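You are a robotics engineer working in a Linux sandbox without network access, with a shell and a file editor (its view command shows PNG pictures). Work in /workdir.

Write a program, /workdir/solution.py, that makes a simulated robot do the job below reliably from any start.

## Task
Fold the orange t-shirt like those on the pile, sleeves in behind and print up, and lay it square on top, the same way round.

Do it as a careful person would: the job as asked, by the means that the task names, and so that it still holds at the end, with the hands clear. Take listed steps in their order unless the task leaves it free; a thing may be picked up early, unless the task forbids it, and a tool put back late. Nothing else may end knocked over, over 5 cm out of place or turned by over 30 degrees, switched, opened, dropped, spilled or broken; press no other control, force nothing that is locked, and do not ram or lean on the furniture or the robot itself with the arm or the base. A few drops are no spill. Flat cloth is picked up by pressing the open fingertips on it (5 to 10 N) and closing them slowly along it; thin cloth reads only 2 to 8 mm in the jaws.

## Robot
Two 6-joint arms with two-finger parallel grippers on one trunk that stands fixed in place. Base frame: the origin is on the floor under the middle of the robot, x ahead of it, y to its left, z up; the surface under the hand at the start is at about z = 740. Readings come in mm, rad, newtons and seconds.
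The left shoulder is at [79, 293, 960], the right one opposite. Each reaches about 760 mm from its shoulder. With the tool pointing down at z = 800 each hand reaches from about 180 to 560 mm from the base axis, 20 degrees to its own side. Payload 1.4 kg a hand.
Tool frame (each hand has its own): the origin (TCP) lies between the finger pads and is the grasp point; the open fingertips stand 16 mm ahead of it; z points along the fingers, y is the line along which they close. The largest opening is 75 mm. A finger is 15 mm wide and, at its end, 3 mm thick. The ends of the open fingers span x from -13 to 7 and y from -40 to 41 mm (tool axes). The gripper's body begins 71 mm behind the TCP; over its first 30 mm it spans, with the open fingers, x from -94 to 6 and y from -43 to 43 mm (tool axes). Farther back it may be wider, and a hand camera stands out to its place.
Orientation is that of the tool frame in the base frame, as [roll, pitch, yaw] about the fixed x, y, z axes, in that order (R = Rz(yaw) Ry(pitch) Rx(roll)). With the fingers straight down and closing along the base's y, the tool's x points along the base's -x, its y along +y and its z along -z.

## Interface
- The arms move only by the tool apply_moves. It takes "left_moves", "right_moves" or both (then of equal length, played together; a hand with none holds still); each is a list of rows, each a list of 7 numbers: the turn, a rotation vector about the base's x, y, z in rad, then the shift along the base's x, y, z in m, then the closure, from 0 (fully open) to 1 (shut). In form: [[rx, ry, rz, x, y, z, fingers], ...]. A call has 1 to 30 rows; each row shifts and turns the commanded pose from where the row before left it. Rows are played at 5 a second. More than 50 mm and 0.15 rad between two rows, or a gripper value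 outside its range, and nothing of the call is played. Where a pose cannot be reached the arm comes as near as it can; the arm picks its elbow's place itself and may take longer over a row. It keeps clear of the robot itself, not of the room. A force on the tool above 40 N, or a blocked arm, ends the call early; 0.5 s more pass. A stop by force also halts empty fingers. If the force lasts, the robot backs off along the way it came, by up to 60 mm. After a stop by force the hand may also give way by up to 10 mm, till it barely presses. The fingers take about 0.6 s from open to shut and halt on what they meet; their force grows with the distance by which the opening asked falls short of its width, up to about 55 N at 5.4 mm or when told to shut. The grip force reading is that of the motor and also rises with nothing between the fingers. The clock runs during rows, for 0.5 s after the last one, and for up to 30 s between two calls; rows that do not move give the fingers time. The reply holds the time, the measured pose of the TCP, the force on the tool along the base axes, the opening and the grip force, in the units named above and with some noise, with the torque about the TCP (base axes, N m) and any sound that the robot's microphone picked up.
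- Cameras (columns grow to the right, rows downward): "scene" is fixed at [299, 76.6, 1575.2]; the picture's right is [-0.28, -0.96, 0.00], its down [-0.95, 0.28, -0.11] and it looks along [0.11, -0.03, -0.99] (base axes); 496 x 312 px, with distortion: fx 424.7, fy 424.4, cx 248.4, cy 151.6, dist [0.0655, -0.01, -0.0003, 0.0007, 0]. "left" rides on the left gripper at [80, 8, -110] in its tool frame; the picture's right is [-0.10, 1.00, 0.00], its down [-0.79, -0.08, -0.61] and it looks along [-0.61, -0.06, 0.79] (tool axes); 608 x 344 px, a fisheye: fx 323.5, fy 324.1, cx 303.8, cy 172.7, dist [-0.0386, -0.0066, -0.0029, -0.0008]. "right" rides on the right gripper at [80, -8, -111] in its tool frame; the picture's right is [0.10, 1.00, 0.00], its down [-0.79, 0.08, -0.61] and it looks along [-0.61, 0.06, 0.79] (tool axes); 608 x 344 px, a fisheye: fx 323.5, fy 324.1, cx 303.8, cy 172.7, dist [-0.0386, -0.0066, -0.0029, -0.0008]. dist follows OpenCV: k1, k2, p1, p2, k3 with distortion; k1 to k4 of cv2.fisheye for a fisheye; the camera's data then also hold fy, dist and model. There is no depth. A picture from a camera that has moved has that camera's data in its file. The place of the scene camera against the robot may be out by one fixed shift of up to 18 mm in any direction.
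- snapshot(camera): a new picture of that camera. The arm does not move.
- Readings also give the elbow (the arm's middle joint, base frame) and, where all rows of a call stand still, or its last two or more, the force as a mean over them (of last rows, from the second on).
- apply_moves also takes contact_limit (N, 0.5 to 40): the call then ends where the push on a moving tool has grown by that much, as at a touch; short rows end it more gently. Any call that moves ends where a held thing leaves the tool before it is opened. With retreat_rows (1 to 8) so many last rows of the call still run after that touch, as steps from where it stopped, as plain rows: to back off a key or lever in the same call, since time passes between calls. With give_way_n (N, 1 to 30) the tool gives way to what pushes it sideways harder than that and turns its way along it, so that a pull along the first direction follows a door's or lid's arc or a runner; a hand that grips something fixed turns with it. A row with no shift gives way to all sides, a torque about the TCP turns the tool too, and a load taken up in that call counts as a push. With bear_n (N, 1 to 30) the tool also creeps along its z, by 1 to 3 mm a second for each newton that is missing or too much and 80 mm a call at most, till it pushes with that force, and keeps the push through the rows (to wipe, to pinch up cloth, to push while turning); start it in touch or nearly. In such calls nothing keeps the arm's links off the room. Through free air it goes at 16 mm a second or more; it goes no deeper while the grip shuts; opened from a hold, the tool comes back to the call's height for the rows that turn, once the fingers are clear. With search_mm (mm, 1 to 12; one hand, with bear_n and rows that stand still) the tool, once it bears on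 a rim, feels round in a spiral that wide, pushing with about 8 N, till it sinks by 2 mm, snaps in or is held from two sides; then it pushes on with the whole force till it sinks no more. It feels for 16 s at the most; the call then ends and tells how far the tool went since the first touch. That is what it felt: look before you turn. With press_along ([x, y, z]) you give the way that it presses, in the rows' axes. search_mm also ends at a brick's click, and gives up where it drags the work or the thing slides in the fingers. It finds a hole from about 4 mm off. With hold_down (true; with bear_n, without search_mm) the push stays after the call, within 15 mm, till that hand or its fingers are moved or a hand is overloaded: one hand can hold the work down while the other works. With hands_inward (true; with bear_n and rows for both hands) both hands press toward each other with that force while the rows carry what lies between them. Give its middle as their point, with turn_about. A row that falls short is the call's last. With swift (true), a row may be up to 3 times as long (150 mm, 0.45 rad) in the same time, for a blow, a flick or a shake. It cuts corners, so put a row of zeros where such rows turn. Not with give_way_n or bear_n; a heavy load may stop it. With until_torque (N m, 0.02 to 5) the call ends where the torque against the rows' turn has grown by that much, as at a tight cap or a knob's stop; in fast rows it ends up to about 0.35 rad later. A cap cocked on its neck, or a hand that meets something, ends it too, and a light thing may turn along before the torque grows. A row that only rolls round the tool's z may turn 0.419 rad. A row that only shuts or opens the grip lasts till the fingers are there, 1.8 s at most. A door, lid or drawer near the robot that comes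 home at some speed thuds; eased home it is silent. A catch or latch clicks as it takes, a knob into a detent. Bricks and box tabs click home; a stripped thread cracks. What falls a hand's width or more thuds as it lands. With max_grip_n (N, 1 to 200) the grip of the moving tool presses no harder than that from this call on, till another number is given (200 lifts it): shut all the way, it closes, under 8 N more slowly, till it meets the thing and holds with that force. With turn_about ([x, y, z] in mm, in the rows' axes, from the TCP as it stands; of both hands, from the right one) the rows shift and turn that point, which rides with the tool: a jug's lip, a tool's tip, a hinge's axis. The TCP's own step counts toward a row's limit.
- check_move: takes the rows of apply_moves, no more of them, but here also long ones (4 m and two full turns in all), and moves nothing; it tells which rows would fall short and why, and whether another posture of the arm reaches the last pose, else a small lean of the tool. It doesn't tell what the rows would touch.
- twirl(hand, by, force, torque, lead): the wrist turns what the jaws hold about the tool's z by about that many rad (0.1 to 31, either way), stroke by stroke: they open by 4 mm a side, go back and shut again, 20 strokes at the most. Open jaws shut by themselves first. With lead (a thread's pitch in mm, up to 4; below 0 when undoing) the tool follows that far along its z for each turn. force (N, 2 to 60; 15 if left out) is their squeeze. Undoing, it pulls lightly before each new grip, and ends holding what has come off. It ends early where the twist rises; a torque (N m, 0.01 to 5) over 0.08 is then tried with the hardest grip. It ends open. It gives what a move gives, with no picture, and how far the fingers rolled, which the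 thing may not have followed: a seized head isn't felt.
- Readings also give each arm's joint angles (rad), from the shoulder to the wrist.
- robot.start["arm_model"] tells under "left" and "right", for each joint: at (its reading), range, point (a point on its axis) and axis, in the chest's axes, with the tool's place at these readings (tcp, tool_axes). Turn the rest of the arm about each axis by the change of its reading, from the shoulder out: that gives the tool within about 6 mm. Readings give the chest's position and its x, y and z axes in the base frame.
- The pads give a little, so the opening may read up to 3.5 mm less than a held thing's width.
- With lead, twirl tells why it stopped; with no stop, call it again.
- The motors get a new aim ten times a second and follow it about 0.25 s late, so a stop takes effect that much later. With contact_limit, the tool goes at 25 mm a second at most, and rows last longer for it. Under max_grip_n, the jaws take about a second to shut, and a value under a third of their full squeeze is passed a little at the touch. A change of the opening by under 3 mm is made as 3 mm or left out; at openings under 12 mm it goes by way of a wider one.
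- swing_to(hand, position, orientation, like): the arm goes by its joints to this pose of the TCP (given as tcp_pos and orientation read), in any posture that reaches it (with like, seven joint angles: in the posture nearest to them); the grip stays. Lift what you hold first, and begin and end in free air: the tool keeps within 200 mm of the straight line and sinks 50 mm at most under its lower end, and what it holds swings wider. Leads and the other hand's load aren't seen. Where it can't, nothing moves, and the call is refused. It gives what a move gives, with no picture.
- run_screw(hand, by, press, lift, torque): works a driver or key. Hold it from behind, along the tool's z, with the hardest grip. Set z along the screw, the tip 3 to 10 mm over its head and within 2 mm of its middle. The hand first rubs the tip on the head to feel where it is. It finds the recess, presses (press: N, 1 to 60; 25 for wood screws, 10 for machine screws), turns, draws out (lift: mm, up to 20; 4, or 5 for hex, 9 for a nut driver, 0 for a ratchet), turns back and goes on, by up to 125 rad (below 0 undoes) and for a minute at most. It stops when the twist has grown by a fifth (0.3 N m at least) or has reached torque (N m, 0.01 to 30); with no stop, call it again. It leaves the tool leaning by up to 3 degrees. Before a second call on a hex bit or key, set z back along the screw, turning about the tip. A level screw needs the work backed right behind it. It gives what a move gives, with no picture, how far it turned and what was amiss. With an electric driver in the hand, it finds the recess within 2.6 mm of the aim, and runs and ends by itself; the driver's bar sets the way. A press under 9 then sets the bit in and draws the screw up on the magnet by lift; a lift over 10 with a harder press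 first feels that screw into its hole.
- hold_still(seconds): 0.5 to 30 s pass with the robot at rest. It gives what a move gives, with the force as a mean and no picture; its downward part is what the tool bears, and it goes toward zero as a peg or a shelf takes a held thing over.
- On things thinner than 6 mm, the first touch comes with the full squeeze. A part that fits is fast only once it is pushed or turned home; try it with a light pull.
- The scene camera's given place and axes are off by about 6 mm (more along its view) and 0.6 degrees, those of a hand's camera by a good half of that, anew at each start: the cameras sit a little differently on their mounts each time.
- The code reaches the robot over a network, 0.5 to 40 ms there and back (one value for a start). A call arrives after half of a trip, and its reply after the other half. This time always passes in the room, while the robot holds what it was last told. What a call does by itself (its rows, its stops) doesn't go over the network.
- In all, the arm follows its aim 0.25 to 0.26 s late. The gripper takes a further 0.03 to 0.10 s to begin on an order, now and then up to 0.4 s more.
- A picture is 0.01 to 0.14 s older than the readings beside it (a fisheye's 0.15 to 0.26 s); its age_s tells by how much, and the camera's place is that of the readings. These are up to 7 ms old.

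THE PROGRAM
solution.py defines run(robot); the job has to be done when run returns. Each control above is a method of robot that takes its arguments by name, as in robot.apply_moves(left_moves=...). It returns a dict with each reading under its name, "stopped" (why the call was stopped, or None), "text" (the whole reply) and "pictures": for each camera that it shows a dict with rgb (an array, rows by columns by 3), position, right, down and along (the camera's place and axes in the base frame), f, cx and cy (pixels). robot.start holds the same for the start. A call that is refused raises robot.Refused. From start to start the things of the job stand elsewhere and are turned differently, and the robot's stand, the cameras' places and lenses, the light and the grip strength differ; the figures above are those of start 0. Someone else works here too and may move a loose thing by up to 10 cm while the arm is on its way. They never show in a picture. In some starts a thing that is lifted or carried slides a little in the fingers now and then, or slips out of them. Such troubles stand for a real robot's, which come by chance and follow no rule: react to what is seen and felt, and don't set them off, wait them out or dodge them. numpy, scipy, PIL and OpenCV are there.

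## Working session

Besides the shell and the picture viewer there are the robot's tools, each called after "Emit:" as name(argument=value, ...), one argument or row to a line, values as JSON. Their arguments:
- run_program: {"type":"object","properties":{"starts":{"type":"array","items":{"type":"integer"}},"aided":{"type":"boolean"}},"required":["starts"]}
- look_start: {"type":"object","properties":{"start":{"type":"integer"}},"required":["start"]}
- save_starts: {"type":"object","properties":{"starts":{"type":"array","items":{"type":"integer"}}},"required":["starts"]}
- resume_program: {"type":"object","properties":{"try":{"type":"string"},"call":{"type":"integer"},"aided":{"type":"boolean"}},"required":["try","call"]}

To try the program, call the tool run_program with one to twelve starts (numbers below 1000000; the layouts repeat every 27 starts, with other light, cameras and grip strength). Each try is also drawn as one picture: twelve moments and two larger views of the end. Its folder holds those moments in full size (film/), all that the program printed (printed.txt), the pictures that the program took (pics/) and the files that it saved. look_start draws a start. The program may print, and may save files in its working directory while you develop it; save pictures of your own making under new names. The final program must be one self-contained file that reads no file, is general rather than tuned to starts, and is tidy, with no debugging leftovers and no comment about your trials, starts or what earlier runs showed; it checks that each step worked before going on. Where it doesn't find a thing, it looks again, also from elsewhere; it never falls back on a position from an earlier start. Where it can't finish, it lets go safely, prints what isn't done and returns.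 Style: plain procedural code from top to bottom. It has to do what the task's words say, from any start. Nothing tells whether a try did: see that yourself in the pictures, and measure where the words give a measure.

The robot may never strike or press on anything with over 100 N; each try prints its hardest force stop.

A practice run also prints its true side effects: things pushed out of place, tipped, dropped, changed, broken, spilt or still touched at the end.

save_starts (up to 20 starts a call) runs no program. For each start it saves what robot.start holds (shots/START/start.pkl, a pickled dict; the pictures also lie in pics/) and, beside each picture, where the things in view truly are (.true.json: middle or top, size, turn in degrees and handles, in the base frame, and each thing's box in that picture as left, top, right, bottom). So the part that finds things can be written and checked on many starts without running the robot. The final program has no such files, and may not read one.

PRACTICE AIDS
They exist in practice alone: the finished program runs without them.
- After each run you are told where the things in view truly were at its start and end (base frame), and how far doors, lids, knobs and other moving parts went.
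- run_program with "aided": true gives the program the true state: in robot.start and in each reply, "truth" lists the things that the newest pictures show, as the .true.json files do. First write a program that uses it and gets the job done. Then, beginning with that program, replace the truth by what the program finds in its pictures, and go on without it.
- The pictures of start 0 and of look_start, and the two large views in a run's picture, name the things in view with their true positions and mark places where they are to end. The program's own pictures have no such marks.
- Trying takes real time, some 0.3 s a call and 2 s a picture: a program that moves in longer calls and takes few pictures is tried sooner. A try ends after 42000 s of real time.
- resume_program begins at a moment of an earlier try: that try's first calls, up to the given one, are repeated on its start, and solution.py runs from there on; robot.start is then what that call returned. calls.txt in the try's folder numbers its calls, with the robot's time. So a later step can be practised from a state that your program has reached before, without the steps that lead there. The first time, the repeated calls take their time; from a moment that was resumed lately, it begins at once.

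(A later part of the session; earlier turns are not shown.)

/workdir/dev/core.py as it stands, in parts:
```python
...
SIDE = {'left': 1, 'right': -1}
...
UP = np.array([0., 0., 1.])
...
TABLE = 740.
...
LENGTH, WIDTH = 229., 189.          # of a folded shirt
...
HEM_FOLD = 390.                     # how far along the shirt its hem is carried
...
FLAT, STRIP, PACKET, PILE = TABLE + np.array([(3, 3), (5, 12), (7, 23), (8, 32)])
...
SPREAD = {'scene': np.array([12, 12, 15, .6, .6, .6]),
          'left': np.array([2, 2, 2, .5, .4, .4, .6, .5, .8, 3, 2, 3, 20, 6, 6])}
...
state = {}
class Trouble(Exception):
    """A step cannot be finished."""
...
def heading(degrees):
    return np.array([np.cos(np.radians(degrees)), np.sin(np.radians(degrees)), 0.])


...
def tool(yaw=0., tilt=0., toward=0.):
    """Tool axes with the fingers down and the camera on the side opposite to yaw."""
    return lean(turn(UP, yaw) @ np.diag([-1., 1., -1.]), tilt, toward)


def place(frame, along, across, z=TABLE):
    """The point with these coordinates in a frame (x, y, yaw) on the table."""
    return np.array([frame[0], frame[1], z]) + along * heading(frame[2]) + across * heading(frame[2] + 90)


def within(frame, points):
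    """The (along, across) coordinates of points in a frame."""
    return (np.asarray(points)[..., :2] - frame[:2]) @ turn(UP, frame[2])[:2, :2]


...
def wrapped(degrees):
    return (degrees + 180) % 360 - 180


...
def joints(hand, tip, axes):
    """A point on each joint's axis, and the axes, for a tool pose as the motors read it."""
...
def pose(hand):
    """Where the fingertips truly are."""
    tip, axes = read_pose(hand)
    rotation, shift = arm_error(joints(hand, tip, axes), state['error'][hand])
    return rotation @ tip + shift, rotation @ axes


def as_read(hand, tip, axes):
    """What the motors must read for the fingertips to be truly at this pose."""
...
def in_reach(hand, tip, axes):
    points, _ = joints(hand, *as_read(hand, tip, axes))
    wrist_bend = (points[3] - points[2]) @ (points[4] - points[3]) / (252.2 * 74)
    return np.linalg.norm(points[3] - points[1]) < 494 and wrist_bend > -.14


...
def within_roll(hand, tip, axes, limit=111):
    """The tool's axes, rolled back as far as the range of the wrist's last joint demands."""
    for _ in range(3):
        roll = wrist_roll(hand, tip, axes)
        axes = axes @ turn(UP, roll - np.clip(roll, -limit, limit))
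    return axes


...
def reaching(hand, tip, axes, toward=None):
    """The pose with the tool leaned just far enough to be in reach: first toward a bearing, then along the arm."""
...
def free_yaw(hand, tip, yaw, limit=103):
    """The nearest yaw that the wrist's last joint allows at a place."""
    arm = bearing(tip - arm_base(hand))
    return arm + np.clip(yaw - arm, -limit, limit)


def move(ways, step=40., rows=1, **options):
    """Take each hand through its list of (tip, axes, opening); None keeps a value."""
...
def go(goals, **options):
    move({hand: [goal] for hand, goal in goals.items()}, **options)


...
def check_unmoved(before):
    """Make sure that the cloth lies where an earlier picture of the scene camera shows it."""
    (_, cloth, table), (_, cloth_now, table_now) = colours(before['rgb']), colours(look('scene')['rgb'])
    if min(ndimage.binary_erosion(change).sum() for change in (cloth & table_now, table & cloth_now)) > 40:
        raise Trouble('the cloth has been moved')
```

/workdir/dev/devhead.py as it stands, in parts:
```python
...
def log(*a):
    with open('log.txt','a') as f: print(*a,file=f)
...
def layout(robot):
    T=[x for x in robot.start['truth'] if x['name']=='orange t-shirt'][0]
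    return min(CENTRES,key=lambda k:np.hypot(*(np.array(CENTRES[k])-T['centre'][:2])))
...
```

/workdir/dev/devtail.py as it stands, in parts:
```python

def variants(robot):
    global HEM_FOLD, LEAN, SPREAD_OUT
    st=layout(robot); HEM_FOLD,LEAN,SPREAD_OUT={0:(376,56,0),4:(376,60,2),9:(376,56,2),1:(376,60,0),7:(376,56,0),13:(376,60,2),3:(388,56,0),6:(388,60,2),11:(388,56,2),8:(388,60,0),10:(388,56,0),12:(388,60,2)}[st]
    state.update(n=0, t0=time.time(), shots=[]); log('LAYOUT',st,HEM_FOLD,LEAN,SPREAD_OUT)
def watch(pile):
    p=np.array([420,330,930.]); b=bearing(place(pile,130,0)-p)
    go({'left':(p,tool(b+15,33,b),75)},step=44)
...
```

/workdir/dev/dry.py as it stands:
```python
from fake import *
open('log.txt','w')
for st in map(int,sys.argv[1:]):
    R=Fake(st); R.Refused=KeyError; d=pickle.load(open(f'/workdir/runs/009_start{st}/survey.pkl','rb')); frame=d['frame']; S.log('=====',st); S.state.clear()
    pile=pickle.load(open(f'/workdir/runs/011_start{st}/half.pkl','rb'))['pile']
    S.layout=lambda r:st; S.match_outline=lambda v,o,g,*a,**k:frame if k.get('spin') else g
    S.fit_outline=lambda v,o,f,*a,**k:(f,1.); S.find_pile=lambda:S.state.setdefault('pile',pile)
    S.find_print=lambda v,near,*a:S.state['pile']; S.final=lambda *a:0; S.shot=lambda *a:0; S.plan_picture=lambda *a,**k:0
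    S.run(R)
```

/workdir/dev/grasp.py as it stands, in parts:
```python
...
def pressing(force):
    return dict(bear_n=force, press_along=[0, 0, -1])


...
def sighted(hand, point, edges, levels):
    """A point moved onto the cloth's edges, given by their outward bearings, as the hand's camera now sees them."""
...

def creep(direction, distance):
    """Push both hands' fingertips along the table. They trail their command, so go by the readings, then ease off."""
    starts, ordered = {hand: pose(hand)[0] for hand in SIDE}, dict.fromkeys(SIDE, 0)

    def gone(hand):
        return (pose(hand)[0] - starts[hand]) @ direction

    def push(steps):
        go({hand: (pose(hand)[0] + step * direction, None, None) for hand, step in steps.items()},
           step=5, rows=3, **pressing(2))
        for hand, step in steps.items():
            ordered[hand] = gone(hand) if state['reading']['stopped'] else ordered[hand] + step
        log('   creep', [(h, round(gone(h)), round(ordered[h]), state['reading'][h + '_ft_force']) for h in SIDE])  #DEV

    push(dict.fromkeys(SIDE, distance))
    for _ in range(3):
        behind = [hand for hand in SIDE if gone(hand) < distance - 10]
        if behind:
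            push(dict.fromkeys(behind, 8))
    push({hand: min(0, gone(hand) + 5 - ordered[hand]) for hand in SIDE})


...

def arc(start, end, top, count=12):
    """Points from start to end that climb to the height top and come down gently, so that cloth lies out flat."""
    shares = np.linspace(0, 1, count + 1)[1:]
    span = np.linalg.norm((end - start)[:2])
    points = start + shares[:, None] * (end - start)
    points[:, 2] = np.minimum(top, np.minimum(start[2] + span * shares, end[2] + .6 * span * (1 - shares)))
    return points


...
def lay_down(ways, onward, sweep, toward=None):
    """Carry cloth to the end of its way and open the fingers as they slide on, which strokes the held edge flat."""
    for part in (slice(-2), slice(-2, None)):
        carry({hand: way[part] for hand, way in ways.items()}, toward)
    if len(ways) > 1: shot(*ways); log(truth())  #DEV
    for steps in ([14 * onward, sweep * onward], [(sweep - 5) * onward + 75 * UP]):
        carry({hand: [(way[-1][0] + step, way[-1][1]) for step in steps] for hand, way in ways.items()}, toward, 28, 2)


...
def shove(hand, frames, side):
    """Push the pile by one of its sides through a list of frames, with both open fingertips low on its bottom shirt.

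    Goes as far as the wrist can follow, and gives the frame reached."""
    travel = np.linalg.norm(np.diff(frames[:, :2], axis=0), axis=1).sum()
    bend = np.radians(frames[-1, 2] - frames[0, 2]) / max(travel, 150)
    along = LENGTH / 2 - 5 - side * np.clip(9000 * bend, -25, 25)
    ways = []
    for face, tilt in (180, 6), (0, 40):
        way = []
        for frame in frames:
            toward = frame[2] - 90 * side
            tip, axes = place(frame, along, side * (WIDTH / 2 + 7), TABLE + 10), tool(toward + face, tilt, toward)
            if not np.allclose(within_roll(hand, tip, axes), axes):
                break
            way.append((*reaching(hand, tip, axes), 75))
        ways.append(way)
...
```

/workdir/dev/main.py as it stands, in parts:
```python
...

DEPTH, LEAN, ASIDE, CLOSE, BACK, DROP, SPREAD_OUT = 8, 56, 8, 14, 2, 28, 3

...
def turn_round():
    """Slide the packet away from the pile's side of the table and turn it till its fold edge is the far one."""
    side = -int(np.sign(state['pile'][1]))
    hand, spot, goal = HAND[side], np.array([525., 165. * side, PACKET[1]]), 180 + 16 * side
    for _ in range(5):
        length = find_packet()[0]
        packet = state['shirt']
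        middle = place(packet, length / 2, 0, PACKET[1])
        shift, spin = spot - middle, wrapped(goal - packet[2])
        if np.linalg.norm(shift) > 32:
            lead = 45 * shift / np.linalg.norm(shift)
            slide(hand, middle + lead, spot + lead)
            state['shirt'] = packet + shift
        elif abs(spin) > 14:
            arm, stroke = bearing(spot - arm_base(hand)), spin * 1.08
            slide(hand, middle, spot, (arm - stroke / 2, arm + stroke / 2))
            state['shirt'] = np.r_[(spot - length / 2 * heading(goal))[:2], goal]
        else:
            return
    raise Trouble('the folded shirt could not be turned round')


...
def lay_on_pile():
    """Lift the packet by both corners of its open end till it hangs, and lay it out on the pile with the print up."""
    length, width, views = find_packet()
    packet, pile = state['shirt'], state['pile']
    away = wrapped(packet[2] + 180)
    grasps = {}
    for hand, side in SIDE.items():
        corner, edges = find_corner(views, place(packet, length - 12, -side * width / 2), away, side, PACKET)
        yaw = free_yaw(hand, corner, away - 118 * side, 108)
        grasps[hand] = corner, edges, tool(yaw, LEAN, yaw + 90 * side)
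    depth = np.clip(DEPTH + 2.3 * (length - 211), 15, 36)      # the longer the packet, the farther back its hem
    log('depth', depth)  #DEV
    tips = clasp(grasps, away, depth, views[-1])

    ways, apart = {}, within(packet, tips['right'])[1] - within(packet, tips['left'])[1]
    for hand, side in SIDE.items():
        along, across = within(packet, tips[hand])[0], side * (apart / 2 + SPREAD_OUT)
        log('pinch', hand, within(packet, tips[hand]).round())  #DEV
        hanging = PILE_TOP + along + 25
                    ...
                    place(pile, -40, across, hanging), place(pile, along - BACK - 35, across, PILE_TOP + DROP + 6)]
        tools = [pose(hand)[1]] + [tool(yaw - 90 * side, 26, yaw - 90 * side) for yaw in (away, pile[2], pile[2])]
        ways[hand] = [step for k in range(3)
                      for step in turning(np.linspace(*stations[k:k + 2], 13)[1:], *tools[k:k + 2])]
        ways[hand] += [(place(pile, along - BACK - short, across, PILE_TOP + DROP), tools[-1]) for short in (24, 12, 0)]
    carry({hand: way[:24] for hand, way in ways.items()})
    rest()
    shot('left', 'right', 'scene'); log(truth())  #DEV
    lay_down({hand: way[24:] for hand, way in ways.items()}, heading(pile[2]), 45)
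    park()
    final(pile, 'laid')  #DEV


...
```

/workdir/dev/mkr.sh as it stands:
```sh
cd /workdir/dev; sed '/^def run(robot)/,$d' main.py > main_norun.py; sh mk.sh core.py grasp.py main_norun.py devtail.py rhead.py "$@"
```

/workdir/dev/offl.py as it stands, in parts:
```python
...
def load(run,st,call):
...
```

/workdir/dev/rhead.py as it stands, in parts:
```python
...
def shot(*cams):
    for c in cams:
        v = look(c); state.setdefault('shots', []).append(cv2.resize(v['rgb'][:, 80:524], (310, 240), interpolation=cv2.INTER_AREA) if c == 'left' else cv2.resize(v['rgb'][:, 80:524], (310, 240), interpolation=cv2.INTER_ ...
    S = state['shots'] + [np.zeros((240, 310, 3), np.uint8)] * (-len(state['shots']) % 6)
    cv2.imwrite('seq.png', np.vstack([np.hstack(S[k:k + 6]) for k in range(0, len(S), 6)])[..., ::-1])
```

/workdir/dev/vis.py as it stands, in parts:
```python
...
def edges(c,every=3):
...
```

```bash
cd /workdir/dev; python3 - <<'E'
import pickle,sys,numpy as np
sys.path.insert(0,'/workdir'); import solution as S
S.state['error']={k:np.zeros(len(v)) for k,v in S.SPREAD.items()}
def bend(h,tip,d,lean):
    ax=S.tool(d-90*S.SIDE[h],lean,d); P,A=S.joints(h,np.array(tip,float),ax)
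    f,l=P[3]-P[2],P[4]-P[3]
    return round(np.degrees(np.arctan2(np.cross(l,f)@A[1],f@l)))
for tip in ((380,200),(400,200),(420,200),(440,200),(400,230),(420,230),(400,170),(420,170)):
    print(tip,[bend('left',(*tip,760),d,60) for d in (20,10,0,-10,-20,-30,-40,-50)])
for tip in ((420,70),(460,40)):
    print('R',tip,[bend('right',(*tip,760),d,60) for d in (30,40,50,60,70)])
print(bend('left',(300,200,900),0,0),bend('left',(520,200,800),0,0))
for st in (189,190,192,193,195,196,197,198,199,200,201,202):
    e=pickle.load(open(f'/workdir/runs/035_start{st}/turned.pkl','rb'))['error']; print(st,e['left'][6:].round(1),e['right'][6:].round(1))
E
```

```text
(380, 200) [27, 48, 65, 79, 89, 92, 85, 69]
(400, 200) [29, 47, 63, 75, 82, 83, 77, 62]
(420, 200) [29, 46, 60, 70, 76, 77, 70, 56]
(440, 200) [29, 45, 57, 66, 71, 70, 64, 51]
(400, 230) [38, 56, 71, 81, 87, 84, 73, 53]
(420, 230) [38, 54, 67, 76, 79, 77, 66, 48]
(400, 170) [19, 38, 54, 67, 77, 80, 78, 67]
(420, 170) [20, 38, 53, 64, 72, 74, 71, 61]
R (420, 70) [34, 41, 44, 43, 39]
R (460, 40) [37, 41, 42, 40, 34]
-75 -77
189 [-1.1  0.   0.7 -0.1  2.  -1.  -1.8  5.4  3.6] [ 1.2  0.7  0.5 -0.6 -1.5  2.8  1.1 -4.1  4.1]
190 [-0.8 -0.2  0.7 -0.1 -0.1 -0.8 -1.8  7.3 -0.3] [ 0.9  0.1  0.9 -1.9 -0.3  2.5 -7.3 -6.4  0.6]
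192 [-0.8  0.1  0.1  3.   0.3 -1.3  7.6  5.3  2.9] [ 1.1 -0.1  1.  -1.5 -1.4  2.8 -9.9 -4.4  0.6]
193 [ -0.6   0.1   0.1  -1.9  -1.9   0.9 -12.4   8.9  -1.2] [ 0.4 -0.3  1.1  2.2  1.1  5.5 10.9 -9.3  3.3]
195 [-0.5 -0.5  0.5  0.4 -2.6 -3.  12.3 10.3  2.1] [  0.8   0.5  -0.   -5.5  -0.4   0.5 -19.2 -10.9   5.7]
196 [-0.3  0.4  0.4  0.5 -2.2 -0.4  5.   5.9  5.8] [ 0.4 -0.2  0.3 -0.7 -0.6  0.9 -5.6 -6.6  4.3]
197 [-1.   0.7 -0.1  5.6  1.4 -2.9 13.1  7.2 -4.1] [ 1.1 -0.6  1.1 -1.6 -0.   6.5 -7.1 -7.  -0.6]
198 [ -1.   -0.4   0.6  -3.    0.2   4.6 -11.    3.4   4.7] [ 0.5  0.8  0.9  3.7 -0.1 -2.8 22.1 -2.1  0. ]
199 [-0.1 -0.4  0.7  1.4 -3.2  0.7  1.2  9.8  2.4] [  0.4   0.5   0.4   3.    1.9   2.2  10.1 -10.1  -3.6]
200 [-1.3 -0.2  0.5 -1.6  0.7 -1.4 -3.8  5.4 -5.9] [ 1.1 -0.2  1.3  2.6 -1.6 -1.8 18.6 -3.7  0.3]
201 [-0.7  0.   0.6 -0.3  0.2  1.5  4.9  5.3  4. ] [ 1.2 -0.5  0.6 -1.4 -1.5  3.7  1.  -5.4  1. ]
202 [-0.9 -0.6  0.8  2.2  0.3  0.9  6.2  6.8  1.4] [ 0.7  0.3  0.1  1.9  1.7 -0.3 -0.9 -6.5 -1. ]
```

```bash
cd /workdir/dev; mkdir -p old35; cp core.py grasp.py main.py devtail.py old35/; python3 - <<'E'
s=open('core.py').read()
s=s.replace('''    points, _ = joints(hand, *as_read(hand, tip, axes))
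    wrist_bend = (points[3] - points[2]) @ (points[4] - points[3]) / (252.2 * 74)
    return np.linalg.norm(points[3] - points[1]) < 494 and wrist_bend > -.14
''','''    points, directions = joints(hand, *as_read(hand, tip, axes))
    forearm, link = np.diff(points[2:5], axis=0)
    wrist_bend = np.degrees(np.arctan2(np.cross(link, forearm) @ directions[1], forearm @ link))
    return np.linalg.norm(points[3] - points[1]) < 494 and -98 < wrist_bend < 70
''')
open('core.py','w').write(s)

s=open('grasp.py').read()
a=s.index('def creep('); b=s.index('def arc(')
s=s[:a]+'''def creep(shifts):
    """Push fingertips along the table, given as hand: shift. They trail their command, so go by the readings."""
    starts, ordered = {hand: pose(hand)[0] for hand in shifts}, dict.fromkeys(shifts, 0)
    lengths = {hand: np.linalg.norm(shift) for hand, shift in shifts.items()}

    def gone(hand):
        return (pose(hand)[0] - starts[hand]) @ shifts[hand] / lengths[hand]

    def push(steps):
        go({hand: (pose(hand)[0] + shifts[hand] * step / lengths[hand], None, None) for hand, step in steps.items()},
           step=5, rows=3, **pressing(2))
        for hand, step in steps.items():
            ordered[hand] = gone(hand) if state['reading']['stopped'] else ordered[hand] + step
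        log('   creep', [(h, round(gone(h)), round(ordered[h]), state['reading'][h + '_ft_force']) for h in shifts])  #DEV

    push(lengths)
    for _ in range(3):
        behind = [hand for hand in shifts if gone(hand) < lengths[hand] - 10]
        if behind:
            push(dict.fromkeys(behind, 8))
    ahead = {hand: gone(hand) + 5 - ordered[hand] for hand in shifts if ordered[hand] > gone(hand) + 7}
    if ahead:
        push(ahead)


def lying(hand, tip, toward):
    """Tool axes with one finger under the other, pointing toward a bearing as low as the wrist allows."""
    for tilt in range(LEAN, 50, -1):
        axes = within_roll(hand, tip, tool(toward - 90 * SIDE[hand], tilt, toward))
        if in_reach(hand, tip, axes):
            break
    return axes


def clasp(grasps, away, depth, scene, opening=38.):
    """Take all layers of the packet at both near corners, given as hand: (corner, its edges' bearings, tool axes).

    The tools lie low, and their lower fingers slide in along the table like spatulas. Gives where they closed."""
    corners = {hand: corner for hand, (corner, _, _) in grasps.items()}
    lower = {hand: -opening / 2 * axes[:, 1] * np.sign(axes[2, 1]) for hand, (_, _, axes) in grasps.items()}
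    closing = {hand: lower[hand] * [1, 1, 0] + CLOSE * heading(away) for hand in grasps}

    def above(height):
        return {hand: (corners[hand] - 12 * heading(away) - ASIDE * heading(edges[1]) + UP * height - lower[hand],
                       axes, opening) for hand, (_, edges, axes) in grasps.items()}

    for height in 100, 64, 48:
        go(above(height), step=44)
    check_unmoved(scene)
    corners.update({hand: sighted(hand, corner, edges, PACKET) for hand, (corner, edges, _) in grasps.items()})
    go(above(16), step=12)
    shifts = dict.fromkeys(SIDE, (12 + depth) * heading(away))
    for repeat in range(3):
        go({hand: (None, None, None) for hand in shifts}, rows=5, **pressing(6))
        shot(*SIDE)  #DEV
        creep(shifts)
        shot(*SIDE)  #DEV
        go({hand: (pose(hand)[0] + closing[hand], None, 0) for hand in shifts}, rows=5, **pressing(6))
        if any(state['reading'][hand + '_opening'] > 14 for hand in shifts):
            go({hand: (None, None, 0) for hand in shifts}, rows=4)
        shot(*SIDE)  #DEV
        for hand in SIDE: log('   held', hand, within(np.r_[corners[hand][:2], away], pose(hand)[0]).round(), state['reading'][hand + '_opening'])  #DEV
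        shifts = {hand: 14 * heading(away - 50 * side) for hand, side in SIDE.items()
                  if state['reading'][hand + '_opening'] < ALL_LAYERS}
        if not shifts or repeat == 2:
            break
        go({hand: (pose(hand)[0] - closing[hand] / 2 + UP * 12, None, opening) for hand in shifts}, rows=5)
    if not all(map(holds, SIDE)):
        raise Trouble('the cloth could not be picked up')
    return {hand: pose(hand)[0] for hand in SIDE}


'''+s[b:]
s=s.replace('''    for steps in ([14 * onward, sweep * onward], [(sweep - 5) * onward + 75 * UP]):''','''    for steps in ([14 * onward, sweep * onward], [(sweep - 5) * onward + 75 * UP]):''')
a=s.index('    ways = []\n    for face, tilt'); 
s=s[:a]+'''    choices = []
    for face, tilt, height in (180, 6, 6), (0, 40, 12):
        way = []
        for frame in frames:
            toward = frame[2] - 90 * side
            tip, axes = place(frame, along, side * (WIDTH / 2 + 7), TABLE + height), tool(toward + face, tilt, toward)
            if not np.allclose(within_roll(hand, tip, axes), axes):
                break
            way.append(reaching(hand, tip, axes))
        choices.append((len(way), face, way))
    count, upright, way = max(choices, key=lambda choice: choice[:2])
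    if count < 2:
        raise Trouble('the side of the pile is out of reach')
    first, last = (side * heading(frame[2] + 90) for frame in (frames[0], frames[count - 1]))
    for height in 120, 30, 2:
        go({hand: (*reaching(hand, way[0][0] + 32 * first + UP * height, way[0][1]), 75)}, step=44)
    options = pressing(2) if upright else {}
    go({hand: (None, None, None)}, rows=5, **options)
    for part in [*np.array_split(np.arange(count), 1 + count // 4), [-1]]:
        level = pose(hand)[0][2] if upright else way[0][0][2]
        move({hand: [(np.r_[way[k][0][:2], level], way[k][1], 75) for k in part]}, step=15, **options)
    shot('left', hand)  #DEV
    for height in 6, 120:
        go({hand: (*reaching(hand, way[-1][0] + 28 * last + UP * height, way[-1][1]), 75)})
    return frames[count - 1]
'''
open('grasp.py','w').write(s)

s=open('main.py').read()
s=s.replace("DEPTH, LEAN, ASIDE, CLOSE, BACK, DROP, SPREAD_OUT = 8, 56, 8, 14, 2, 28, 3","DEPTH, LEAN, ASIDE, CLOSE, BACK, DROP, SPREAD_OUT, ALL_LAYERS, RISE = 28, 61, 16, 14, -4, 28, 2, 4, .2")
s=s.replace("180 + 16 * side","180 + 20 * side").replace("elif abs(spin) > 14:","elif abs(spin) > 13:")
s=s.replace('''        yaw = free_yaw(hand, corner, away - 118 * side, 108)
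        grasps[hand] = corner, edges, tool(yaw, LEAN, yaw + 90 * side)
    depth = np.clip(DEPTH + 2.3 * (length - 211), 15, 36) ''','''        grasps[hand] = corner, edges, lying(hand, corner + UP * 10, np.clip(away, -26, 26) / 2 + away / 2 + 0 - 30 * side + BIAS(away))
    depth = np.clip(DEPTH + 2 * (length - 217), 22, 42) ''')
s=s.replace("np.clip(away, -26, 26) / 2 + away / 2 + 0 - 30 * side + BIAS(away)","away + swerve - 30 * side")
s=s.replace('''    away = wrapped(packet[2] + 180)
    grasps = {}
''','''    away = wrapped(packet[2] + 180)
    swerve = np.sign(packet[1]) * np.clip(30 - abs(away), 0, 12)    # spares the wrist on the packet's side
    grasps = {}
''')
s=s.replace("heading(pile[2]), 45)","heading(pile[2]) + RISE * UP, 45)")
open('main.py','w').write(s)
s=open('devtail.py').read()
a=s.index('def variants'); b=s.index('def watch')
s=s[:a]+'''def variants(robot):
    global HEM_FOLD, ASIDE
    st=layout(robot); HEM_FOLD,ASIDE={0:(380,14),4:(380,18),9:(368,14),1:(368,18),7:(368,14),13:(368,18),3:(380,14),6:(368,18),11:(368,14),8:(368,18),10:(380,14),12:(380,18)}[st]
    state.update(n=0, t0=time.time(), shots=[]); log('LAYOUT',st,HEM_FOLD,ASIDE)
'''+s[b:]
open('devtail.py','w').write(s)
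E
cat fake.py; sh mk.sh core.py grasp.py main.py devtail.py rhead.py; python3 dry.py 0 1 3 4 6 7 8 9 10 11 12 13 2>&1 | tail -13; grep -E 'clasp' /workdir/tmp/dry/log.txt | awk 'NR%12==4' | cut -c1-170 | head -30
```

```text
# dry run with a kinematic stand-in robot: catches code errors, prints poses
import sys,pickle,importlib.util,os,numpy as np
os.makedirs('/workdir/tmp/dry',exist_ok=True); os.chdir('/workdir/tmp/dry')
sp=importlib.util.spec_from_file_location('S','/workdir/solution.py'); S=importlib.util.module_from_spec(sp); sp.loader.exec_module(S)
from scipy.spatial.transform import Rotation as Rot
class Fake:
    def __init__(s,st):
        s.start=pickle.load(open(f'/workdir/shots/{st}/start.pkl','rb')); s.r={k:v for k,v in s.start.items() if k!='pictures'}; s.r['text']=''; s.r['stopped']=None; s.rows=0
    def apply_moves(s,**kw):
        for h in ('left','right'):
            for row in kw.get(h+'_moves',[]):
                assert np.linalg.norm(row[:3])<=.15 and np.linalg.norm(row[3:6])<=.05,row
                s.r[h+'_tcp_pos']=np.array(s.r[h+'_tcp_pos'])+1000*np.array(row[3:6])
                s.r[h+'_orientation']=(Rot.from_rotvec(row[:3])*Rot.from_euler('xyz',s.r[h+'_orientation'])).as_euler('xyz')
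                s.r[h+'_opening']=max(3,round(75*(1-row[6])))
                tip,ax=S.read_pose(h) if S.state['reading'] is s.r else (None,None)
                if tip is not None:
                    P,A=S.joints(h,tip,ax); q6=np.degrees(np.arccos(np.clip(-ax[:,0]@A[4],-1,1))); span=np.linalg.norm(P[3]-P[1])
                    if q6>116 or span>503 or tip[0]<200: S.log('   ?? limit',h,tip.round(),'q6',round(q6),'span',round(span))
            if 'bear_n' in kw and h+'_moves' in kw: s.r[h+'_tcp_pos'][2]+=745-S.read_pose(h)[0][2]
        s.r['clock']+=.2*max(len(v) for k,v in kw.items() if k.endswith('moves'))+.5
        return s.r
    def hold_still(s,**kw): return s.r
    def snapshot(s,camera):
        p=dict(s.start['pictures'][camera]); p['rgb']=np.zeros_like(p['rgb']); return {'pictures':{camera:p}}
The shirt lies folded on the pile.
The shirt lies folded on the pile.
The shirt lies folded on the pile.
The shirt lies folded on the pile.
The shirt lies folded on the pile.
The shirt lies folded on the pile.
The shirt lies folded on the pile.
The shirt lies folded on the pile.
The shirt lies folded on the pile.
The shirt lies folded on the pile.
The shirt lies folded on the pile.
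The shirt lies folded on the pile.
 c125 clasp t=155/5 |l [400 201 804] e=[0 0 0] re=0 tilt=59 op=38 |r [450  58 805] e=[0 0 0] re=0 tilt=61 op=38
 c124 clasp t=153/4 |l [401 198 820] e=[0 0 0] re=0 tilt=59 op=38 |r [448  62 821] e=[0 0 0] re=0 tilt=61 op=38
 c123 clasp t=154/4 |l [400 201 820] e=[0 0 0] re=0 tilt=59 op=38 |r [450  58 821] e=[0 0 0] re=0 tilt=61 op=38
 c131 clasp t=160/4 |l [401 198 820] e=[0 0 0] re=0 tilt=59 op=38 |r [448  62 821] e=[0 0 0] re=0 tilt=61 op=38
 c132 clasp t=162/4 |l [401 198 820] e=[0 0 0] re=0 tilt=59 op=38 |r [448  62 821] e=[0 0 0] re=0 tilt=61 op=38
 c123 clasp t=155/4 |l [400 201 856] e=[0 0 0] re=0 tilt=59 op=38 |r [450  58 857] e=[0 0 0] re=0 tilt=61 op=38
 c130 clasp t=162/3 |l [401 198 856] e=[0 0 0] re=0 tilt=59 op=38 |r [448  62 857] e=[0 0 0] re=0 tilt=61 op=38
 c122 clasp t=150/4 |l [386 230 865] e=[-14  28   9] re=14 tilt=54 op=42 |r [440  23 858] e=[-10 -35   1] re=28 tilt=67 op=42
 c140 clasp t=170/4 |l [481 216 745] e=[0 0 0] re=0 tilt=59 op=3 |r [527  97 745] e=[0 0 0] re=0 tilt=61 op=3
 c138 clasp t=169/5 |l [466 218 745] e=[  0   0 -12] re=0 tilt=59 op=38 |r [514  87 745] e=[  0   0 -12] re=0 tilt=61 op=38
 c136 clasp t=167/4 |l [466 218 745] e=[  0   0 -12] re=0 tilt=59 op=38 |r [514  87 745] e=[  0   0 -12] re=0 tilt=61 op=38
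 c136 clasp t=171/5 |l [467 214 745] e=[  0   0 -12] re=0 tilt=59 op=38 |r [512  90 745] e=[  0   0 -12] re=0 tilt=61 op=38
 c138 clasp t=174/4 |l [467 214 757] e=[0 0 0] re=0 tilt=59 op=38 |r [512  90 757] e=[0 0 0] re=0 tilt=61 op=38
```

Emit:
run_program(
  starts=[216,217,219,220,222,223,224,225,226,227,228,229],
  aided=true,
)

```text
start 216: the program ran to its end; ended at 278 s after 216 calls; force stops 0; side effects: none; picture: runs/036_start216/film.png
truly, at the start (base frame, mm): orange t-shirt middle [529.0, -1.0, 742.0], its own corners (two of the hem, then the upper outer ends) [[313.0, -188.0, 742.0], [284.0, 144.0, 742.0], [621.0, 260.0, 743.0], [666.0, -243.0, 743.0]], the middle of its top edge [731.0, 17.0, 742.0], 100% lying open; folded orange t-shirt middle [452.0, -438.0, 771.0], turned -90.0 degrees; folded orange t-shirt middle [462.0, -435.0, 750.0], turned -93.0 degrees
truly, at the end (base frame, mm): orange t-shirt middle [427.0, -445.0, 793.0], its own corners (two of the hem, then the upper outer ends) [[519.0, -365.0, 789.0], [521.0, -498.0, 787.0], [453.0, -399.0, 787.0], [456.0, -469.0, 790.0]], the middle of its top edge [528.0, -416.0, 788.0], 28% lying open; folded orange t-shirt middle [441.0, -440.0, 771.0], turned -93.0 degrees; folded orange t-shirt middle [450.0, -445.0, 750.0], turned -92.0 degrees
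The shirt lies folded on the pile.

start 217: the program ran to its end; ended at 319 s after 257 calls; force stops 1, the hardest at 40 N; side effects: none; picture: runs/036_start217/film.png
truly, at the start (base frame, mm): orange t-shirt middle [456.0, -15.0, 742.0], its own corners (two of the hem, then the upper outer ends) [[227.0, -185.0, 742.0], [222.0, 148.0, 742.0], [567.0, 239.0, 743.0], [574.0, -266.0, 743.0]], the middle of its top edge [659.0, -12.0, 742.0], 100% lying open; folded orange t-shirt middle [452.0, -388.0, 771.0], turned -83.0 degrees; folded orange t-shirt middle [464.0, -379.0, 750.0], turned -86.0 degrees
truly, at the end (base frame, mm): orange t-shirt middle [420.0, -385.0, 791.0], its own corners (two of the hem, then the upper outer ends) [[519.0, -305.0, 790.0], [524.0, -472.0, 776.0], [440.0, -355.0, 786.0], [440.0, -407.0, 790.0]], the middle of its top edge [526.0, -372.0, 791.0], 30% lying open; folded orange t-shirt middle [440.0, -369.0, 771.0], turned -86.0 degrees; folded orange t-shirt middle [438.0, -374.0, 750.0], turned -88.0 degrees
The shirt lies folded on the pile.

start 219: the program ran to its end; ended at 292 s after 235 calls; force stops 0; side effects: none; picture: runs/036_start219/film.png
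truly, at the start (base frame, mm): orange t-shirt middle [475.0, -42.0, 742.0], its own corners (two of the hem, then the upper outer ends) [[223.0, -175.0, 742.0], [268.0, 155.0, 742.0], [623.0, 193.0, 743.0], [554.0, -307.0, 743.0]], the middle of its top edge [676.0, -69.0, 742.0], 100% lying open; folded orange t-shirt middle [448.0, -455.0, 771.0], turned -102.0 degrees; folded orange t-shirt middle [458.0, -456.0, 750.0], turned -105.0 degrees
truly, at the end (base frame, mm): orange t-shirt middle [416.0, -462.0, 795.0], its own corners (two of the hem, then the upper outer ends) [[523.0, -455.0, 797.0], [466.0, -566.0, 785.0], [451.0, -442.0, 787.0], [422.0, -514.0, 793.0]], the middle of its top edge [520.0, -499.0, 783.0], 28% lying open; folded orange t-shirt middle [433.0, -455.0, 771.0], turned -105.0 degrees; folded orange t-shirt middle [440.0, -464.0, 750.0], turned -104.0 degrees
The shirt lies folded on the pile.

start 220: the program ran to its end; ended at 345 s after 284 calls; force stops 0; side effects: none; picture: runs/036_start220/film.png
truly, at the start (base frame, mm): orange t-shirt middle [440.0, 63.0, 742.0], its own corners (two of the hem, then the upper outer ends) [[203.0, -96.0, 742.0], [214.0, 236.0, 742.0], [563.0, 311.0, 743.0], [547.0, -193.0, 743.0]], the middle of its top edge [643.0, 56.0, 742.0], 100% lying open; folded orange t-shirt middle [333.0, -307.0, 771.0], turned -114.0 degrees; folded orange t-shirt middle [342.0, -303.0, 750.0], turned -117.0 degrees
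truly, at the end (base frame, mm): orange t-shirt middle [303.0, -306.0, 790.0], its own corners (two of the hem, then the upper outer ends) [[441.0, -294.0, 795.0], [361.0, -419.0, 788.0], [318.0, -273.0, 787.0], [301.0, -338.0, 790.0]], the middle of its top edge [394.0, -345.0, 787.0], 29% lying open; folded orange t-shirt middle [352.0, -324.0, 771.0], turned -118.0 degrees
Trouble in leaving the shirt square on the pile: its print does not show the right way round
Trouble in leaving the shirt square on the pile: its print does not show the right way round
Trouble in leaving the shirt square on the pile: its print does not show the right way round
Not done: leaving the shirt square on the pile

start 222: the program ran to its end; ended at 322 s after 254 calls; force stops 2, the hardest at 40 N; side effects: none; picture: runs/036_start222/film.png
truly, at the start (base frame, mm): orange t-shirt middle [473.0, 43.0, 742.0], its own corners (two of the hem, then the upper outer ends) [[268.0, -156.0, 742.0], [220.0, 174.0, 742.0], [550.0, 309.0, 743.0], [624.0, -190.0, 743.0]], the middle of its top edge [674.0, 73.0, 742.0], 100% lying open; folded orange t-shirt middle [395.0, -462.0, 771.0], turned -58.0 degrees; folded orange t-shirt middle [401.0, -457.0, 750.0], turned -61.0 degrees
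truly, at the end (base frame, mm): orange t-shirt middle [416.0, -460.0, 791.0], its own corners (two of the hem, then the upper outer ends) [[459.0, -347.0, 788.0], [533.0, -476.0, 788.0], [409.0, -421.0, 786.0], [450.0, -474.0, 791.0]], the middle of its top edge [508.0, -402.0, 786.0], 28% lying open; folded orange t-shirt middle [455.0, -426.0, 771.0], turned -59.0 degrees; folded orange t-shirt middle [443.0, -439.0, 750.0], turned -61.0 degrees
The shirt lies folded on the pile.

start 223: the program ran to its end; ended at 325 s after 268 calls; force stops 0; side effects: none; picture: runs/036_start223/film.png
truly, at the start (base frame, mm): orange t-shirt middle [524.0, 19.0, 742.0], its own corners (two of the hem, then the upper outer ends) [[275.0, -120.0, 742.0], [313.0, 211.0, 742.0], [667.0, 257.0, 743.0], [610.0, -244.0, 743.0]], the middle of its top edge [726.0, -4.0, 742.0], 100% lying open; folded orange t-shirt middle [420.0, -399.0, 771.0], turned -101.0 degrees; folded orange t-shirt middle [430.0, -401.0, 750.0], turned -103.0 degrees
truly, at the end (base frame, mm): orange t-shirt middle [394.0, -381.0, 797.0], its own corners (two of the hem, then the upper outer ends) [[499.0, -379.0, 788.0], [456.0, -508.0, 784.0], [393.0, -286.0, 741.0], [441.0, -467.0, 791.0]], the middle of its top edge [457.0, -312.0, 805.0], 26% lying open; folded orange t-shirt middle [434.0, -401.0, 771.0], turned -102.0 degrees; folded orange t-shirt middle [436.0, -408.0, 750.0], turned -103.0 degrees
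Trouble in putting the pile back: the pile was not found
Trouble in leaving the shirt square on the pile: its print does not show the right way round
Trouble in leaving the shirt square on the pile: its print does not show the right way round
Trouble in leaving the shirt square on the pile: its print does not show the right way round
Not done: leaving the shirt square on the pile

start 224: the program ran to its end; ended at 314 s after 242 calls; force stops 7, the hardest at 42 N; side effects: none; picture: runs/036_start224/film.png
truly, at the start (base frame, mm): orange t-shirt middle [449.0, 44.0, 742.0], its own corners (two of the hem, then the upper outer ends) [[194.0, -84.0, 742.0], [246.0, 245.0, 742.0], [602.0, 275.0, 743.0], [523.0, -223.0, 743.0]], the middle of its top edge [649.0, 12.0, 742.0], 100% lying open; folded orange t-shirt middle [354.0, -437.0, 771.0], turned -69.0 degrees; folded orange t-shirt middle [362.0, -428.0, 750.0], turned -72.0 degrees
truly, at the end (base frame, mm): orange t-shirt middle [336.0, -419.0, 793.0], its own corners (two of the hem, then the upper outer ends) [[420.0, -320.0, 798.0], [431.0, -460.0, 788.0], [351.0, -375.0, 792.0], [361.0, -442.0, 791.0]], the middle of its top edge [445.0, -388.0, 783.0], 29% lying open; folded orange t-shirt middle [359.0, -429.0, 771.0], turned -73.0 degrees; folded orange t-shirt middle [359.0, -419.0, 750.0], turned -74.0 degrees
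Trouble in turning the shirt round: a move was stopped (stopped in row 11 (left hand): the force on the tool passed its limit at 42 N (the readings are from after the stop); the commanded pose is now the measured one)
While letting go: a move was stopped (stopped in row 3 (left hand): the force on the tool passed its limit at 40 N (the readings are from after the stop); the commanded pose is now the measured one)
The shirt lies folded on the pile.

start 225: the program ran to its end; ended at 339 s after 297 calls; force stops 1, the hardest at 40 N; side effects: stall pile was pushed out of place; picture: runs/036_start225/film.png
truly, at the start (base frame, mm): orange t-shirt middle [486.0, 3.0, 742.0], its own corners (two of the hem, then the upper outer ends) [[311.0, -223.0, 742.0], [217.0, 97.0, 742.0], [524.0, 277.0, 743.0], [668.0, -207.0, 743.0]], the middle of its top edge [680.0, 60.0, 742.0], 100% lying open; folded orange t-shirt middle [433.0, -415.0, 771.0], turned -73.0 degrees; folded orange t-shirt middle [442.0, -404.0, 750.0], turned -76.0 degrees
truly, at the end (base frame, mm): orange t-shirt middle [551.0, 163.0, 751.0], its own corners (two of the hem, then the upper outer ends) [[567.0, 275.0, 755.0], [461.0, 205.0, 762.0], [575.0, 220.0, 754.0], [534.0, 171.0, 751.0]], the middle of its top edge [495.0, 265.0, 742.0], 31% lying open
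Trouble in laying the shirt on the pile: the cloth could not be picked up
Trouble in laying the shirt on the pile: the cloth could not be picked up
Trouble in laying the shirt on the pile: the cloth could not be picked up
Not done: laying the shirt on the pile, putting the pile back, leaving the shirt square on the pile

start 226: the program ran to its end; ended at 354 s after 270 calls; force stops 0; side effects: none; picture: runs/036_start226/film.png
truly, at the start (base frame, mm): orange t-shirt middle [513.0, 11.0, 742.0], its own corners (two of the hem, then the upper outer ends) [[337.0, -214.0, 742.0], [244.0, 106.0, 742.0], [553.0, 285.0, 743.0], [693.0, -200.0, 743.0]], the middle of its top edge [708.0, 67.0, 742.0], 100% lying open; folded orange t-shirt middle [450.0, -448.0, 771.0], turned -98.0 degrees; folded orange t-shirt middle [460.0, -452.0, 750.0], turned -101.0 degrees
truly, at the end (base frame, mm): orange t-shirt middle [440.0, -454.0, 792.0], its own corners (two of the hem, then the upper outer ends) [[379.0, -352.0, 760.0], [517.0, -396.0, 787.0], [416.0, -417.0, 804.0], [366.0, -424.0, 783.0]], the middle of its top edge [461.0, -356.0, 769.0], 28% lying open; folded orange t-shirt middle [488.0, -458.0, 771.0], turned -102.0 degrees; folded orange t-shirt middle [491.0, -465.0, 750.0], turned -100.0 degrees
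Trouble in leaving the shirt square on the pile: it does not lie square on the pile
Trouble in leaving the shirt square on the pile: it does not lie square on the pile
Trouble in leaving the shirt square on the pile: it does not lie square on the pile
Not done: leaving the shirt square on the pile

start 227: the program ran to its end; ended at 354 s after 277 calls; force stops 0; side effects: none; picture: runs/036_start227/film.png
truly, at the start (base frame, mm): orange t-shirt middle [453.0, 130.0, 742.0], its own corners (two of the hem, then the upper outer ends) [[197.0, 4.0, 742.0], [252.0, 333.0, 742.0], [608.0, 360.0, 743.0], [524.0, -138.0, 743.0]], the middle of its top edge [653.0, 96.0, 742.0], 100% lying open; folded orange t-shirt middle [461.0, -357.0, 771.0], turned -104.0 degrees; folded orange t-shirt middle [470.0, -357.0, 750.0], turned -107.0 degrees
truly, at the end (base frame, mm): orange t-shirt middle [409.0, -366.0, 800.0], its own corners (two of the hem, then the upper outer ends) [[540.0, -318.0, 793.0], [504.0, -441.0, 792.0], [445.0, -313.0, 805.0], [427.0, -379.0, 811.0]], the middle of its top edge [379.0, -432.0, 827.0], 26% lying open; folded orange t-shirt middle [456.0, -359.0, 771.0], turned -107.0 degrees; folded orange t-shirt middle [470.0, -361.0, 750.0], turned -106.0 degrees
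Trouble in putting the pile back: the pile was not found
Trouble in leaving the shirt square on the pile: its print does not show the right way round
Trouble in leaving the shirt square on the pile: its print does not show the right way round
Trouble in leaving the shirt square on the pile: its print does not show the right way round
Not done: leaving the shirt square on the pile

start 228: the program ran to its end; ended at 279 s after 214 calls; force stops 0; side effects: none; picture: runs/036_start228/film.png
truly, at the start (base frame, mm): orange t-shirt middle [496.0, 42.0, 742.0], its own corners (two of the hem, then the upper outer ends) [[235.0, -74.0, 742.0], [303.0, 252.0, 742.0], [660.0, 266.0, 743.0], [557.0, -229.0, 743.0]], the middle of its top edge [695.0, 1.0, 742.0], 100% lying open; folded orange t-shirt middle [501.0, -375.0, 771.0], turned -96.0 degrees; folded orange t-shirt middle [511.0, -378.0, 750.0], turned -99.0 degrees
truly, at the end (base frame, mm): orange t-shirt middle [464.0, -396.0, 798.0], its own corners (two of the hem, then the upper outer ends) [[561.0, -332.0, 789.0], [526.0, -476.0, 785.0], [493.0, -366.0, 787.0], [479.0, -437.0, 791.0]], the middle of its top edge [565.0, -395.0, 783.0], 25% lying open; folded orange t-shirt middle [489.0, -377.0, 771.0], turned -98.0 degrees; folded orange t-shirt middle [497.0, -386.0, 750.0], turned -99.0 degrees
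The shirt lies folded on the pile.

start 229: the program ran to its end; ended at 301 s after 237 calls; force stops 0; side effects: none; picture: runs/036_start229/film.png
truly, at the start (base frame, mm): orange t-shirt middle [438.0, -129.0, 742.0], its own corners (two of the hem, then the upper outer ends) [[251.0, -344.0, 742.0], [175.0, -19.0, 742.0], [492.0, 143.0, 743.0], [607.0, -348.0, 743.0]], the middle of its top edge [635.0, -82.0, 742.0], 100% lying open; folded orange t-shirt middle [382.0, -509.0, 771.0], turned -82.0 degrees; folded orange t-shirt middle [394.0, -499.0, 750.0], turned -85.0 degrees
truly, at the end (base frame, mm): orange t-shirt middle [341.0, -515.0, 793.0], its own corners (two of the hem, then the upper outer ends) [[437.0, -429.0, 788.0], [456.0, -579.0, 788.0], [357.0, -461.0, 787.0], [345.0, -538.0, 790.0]], the middle of its top edge [440.0, -496.0, 787.0], 29% lying open
The shirt lies folded on the pile.
```

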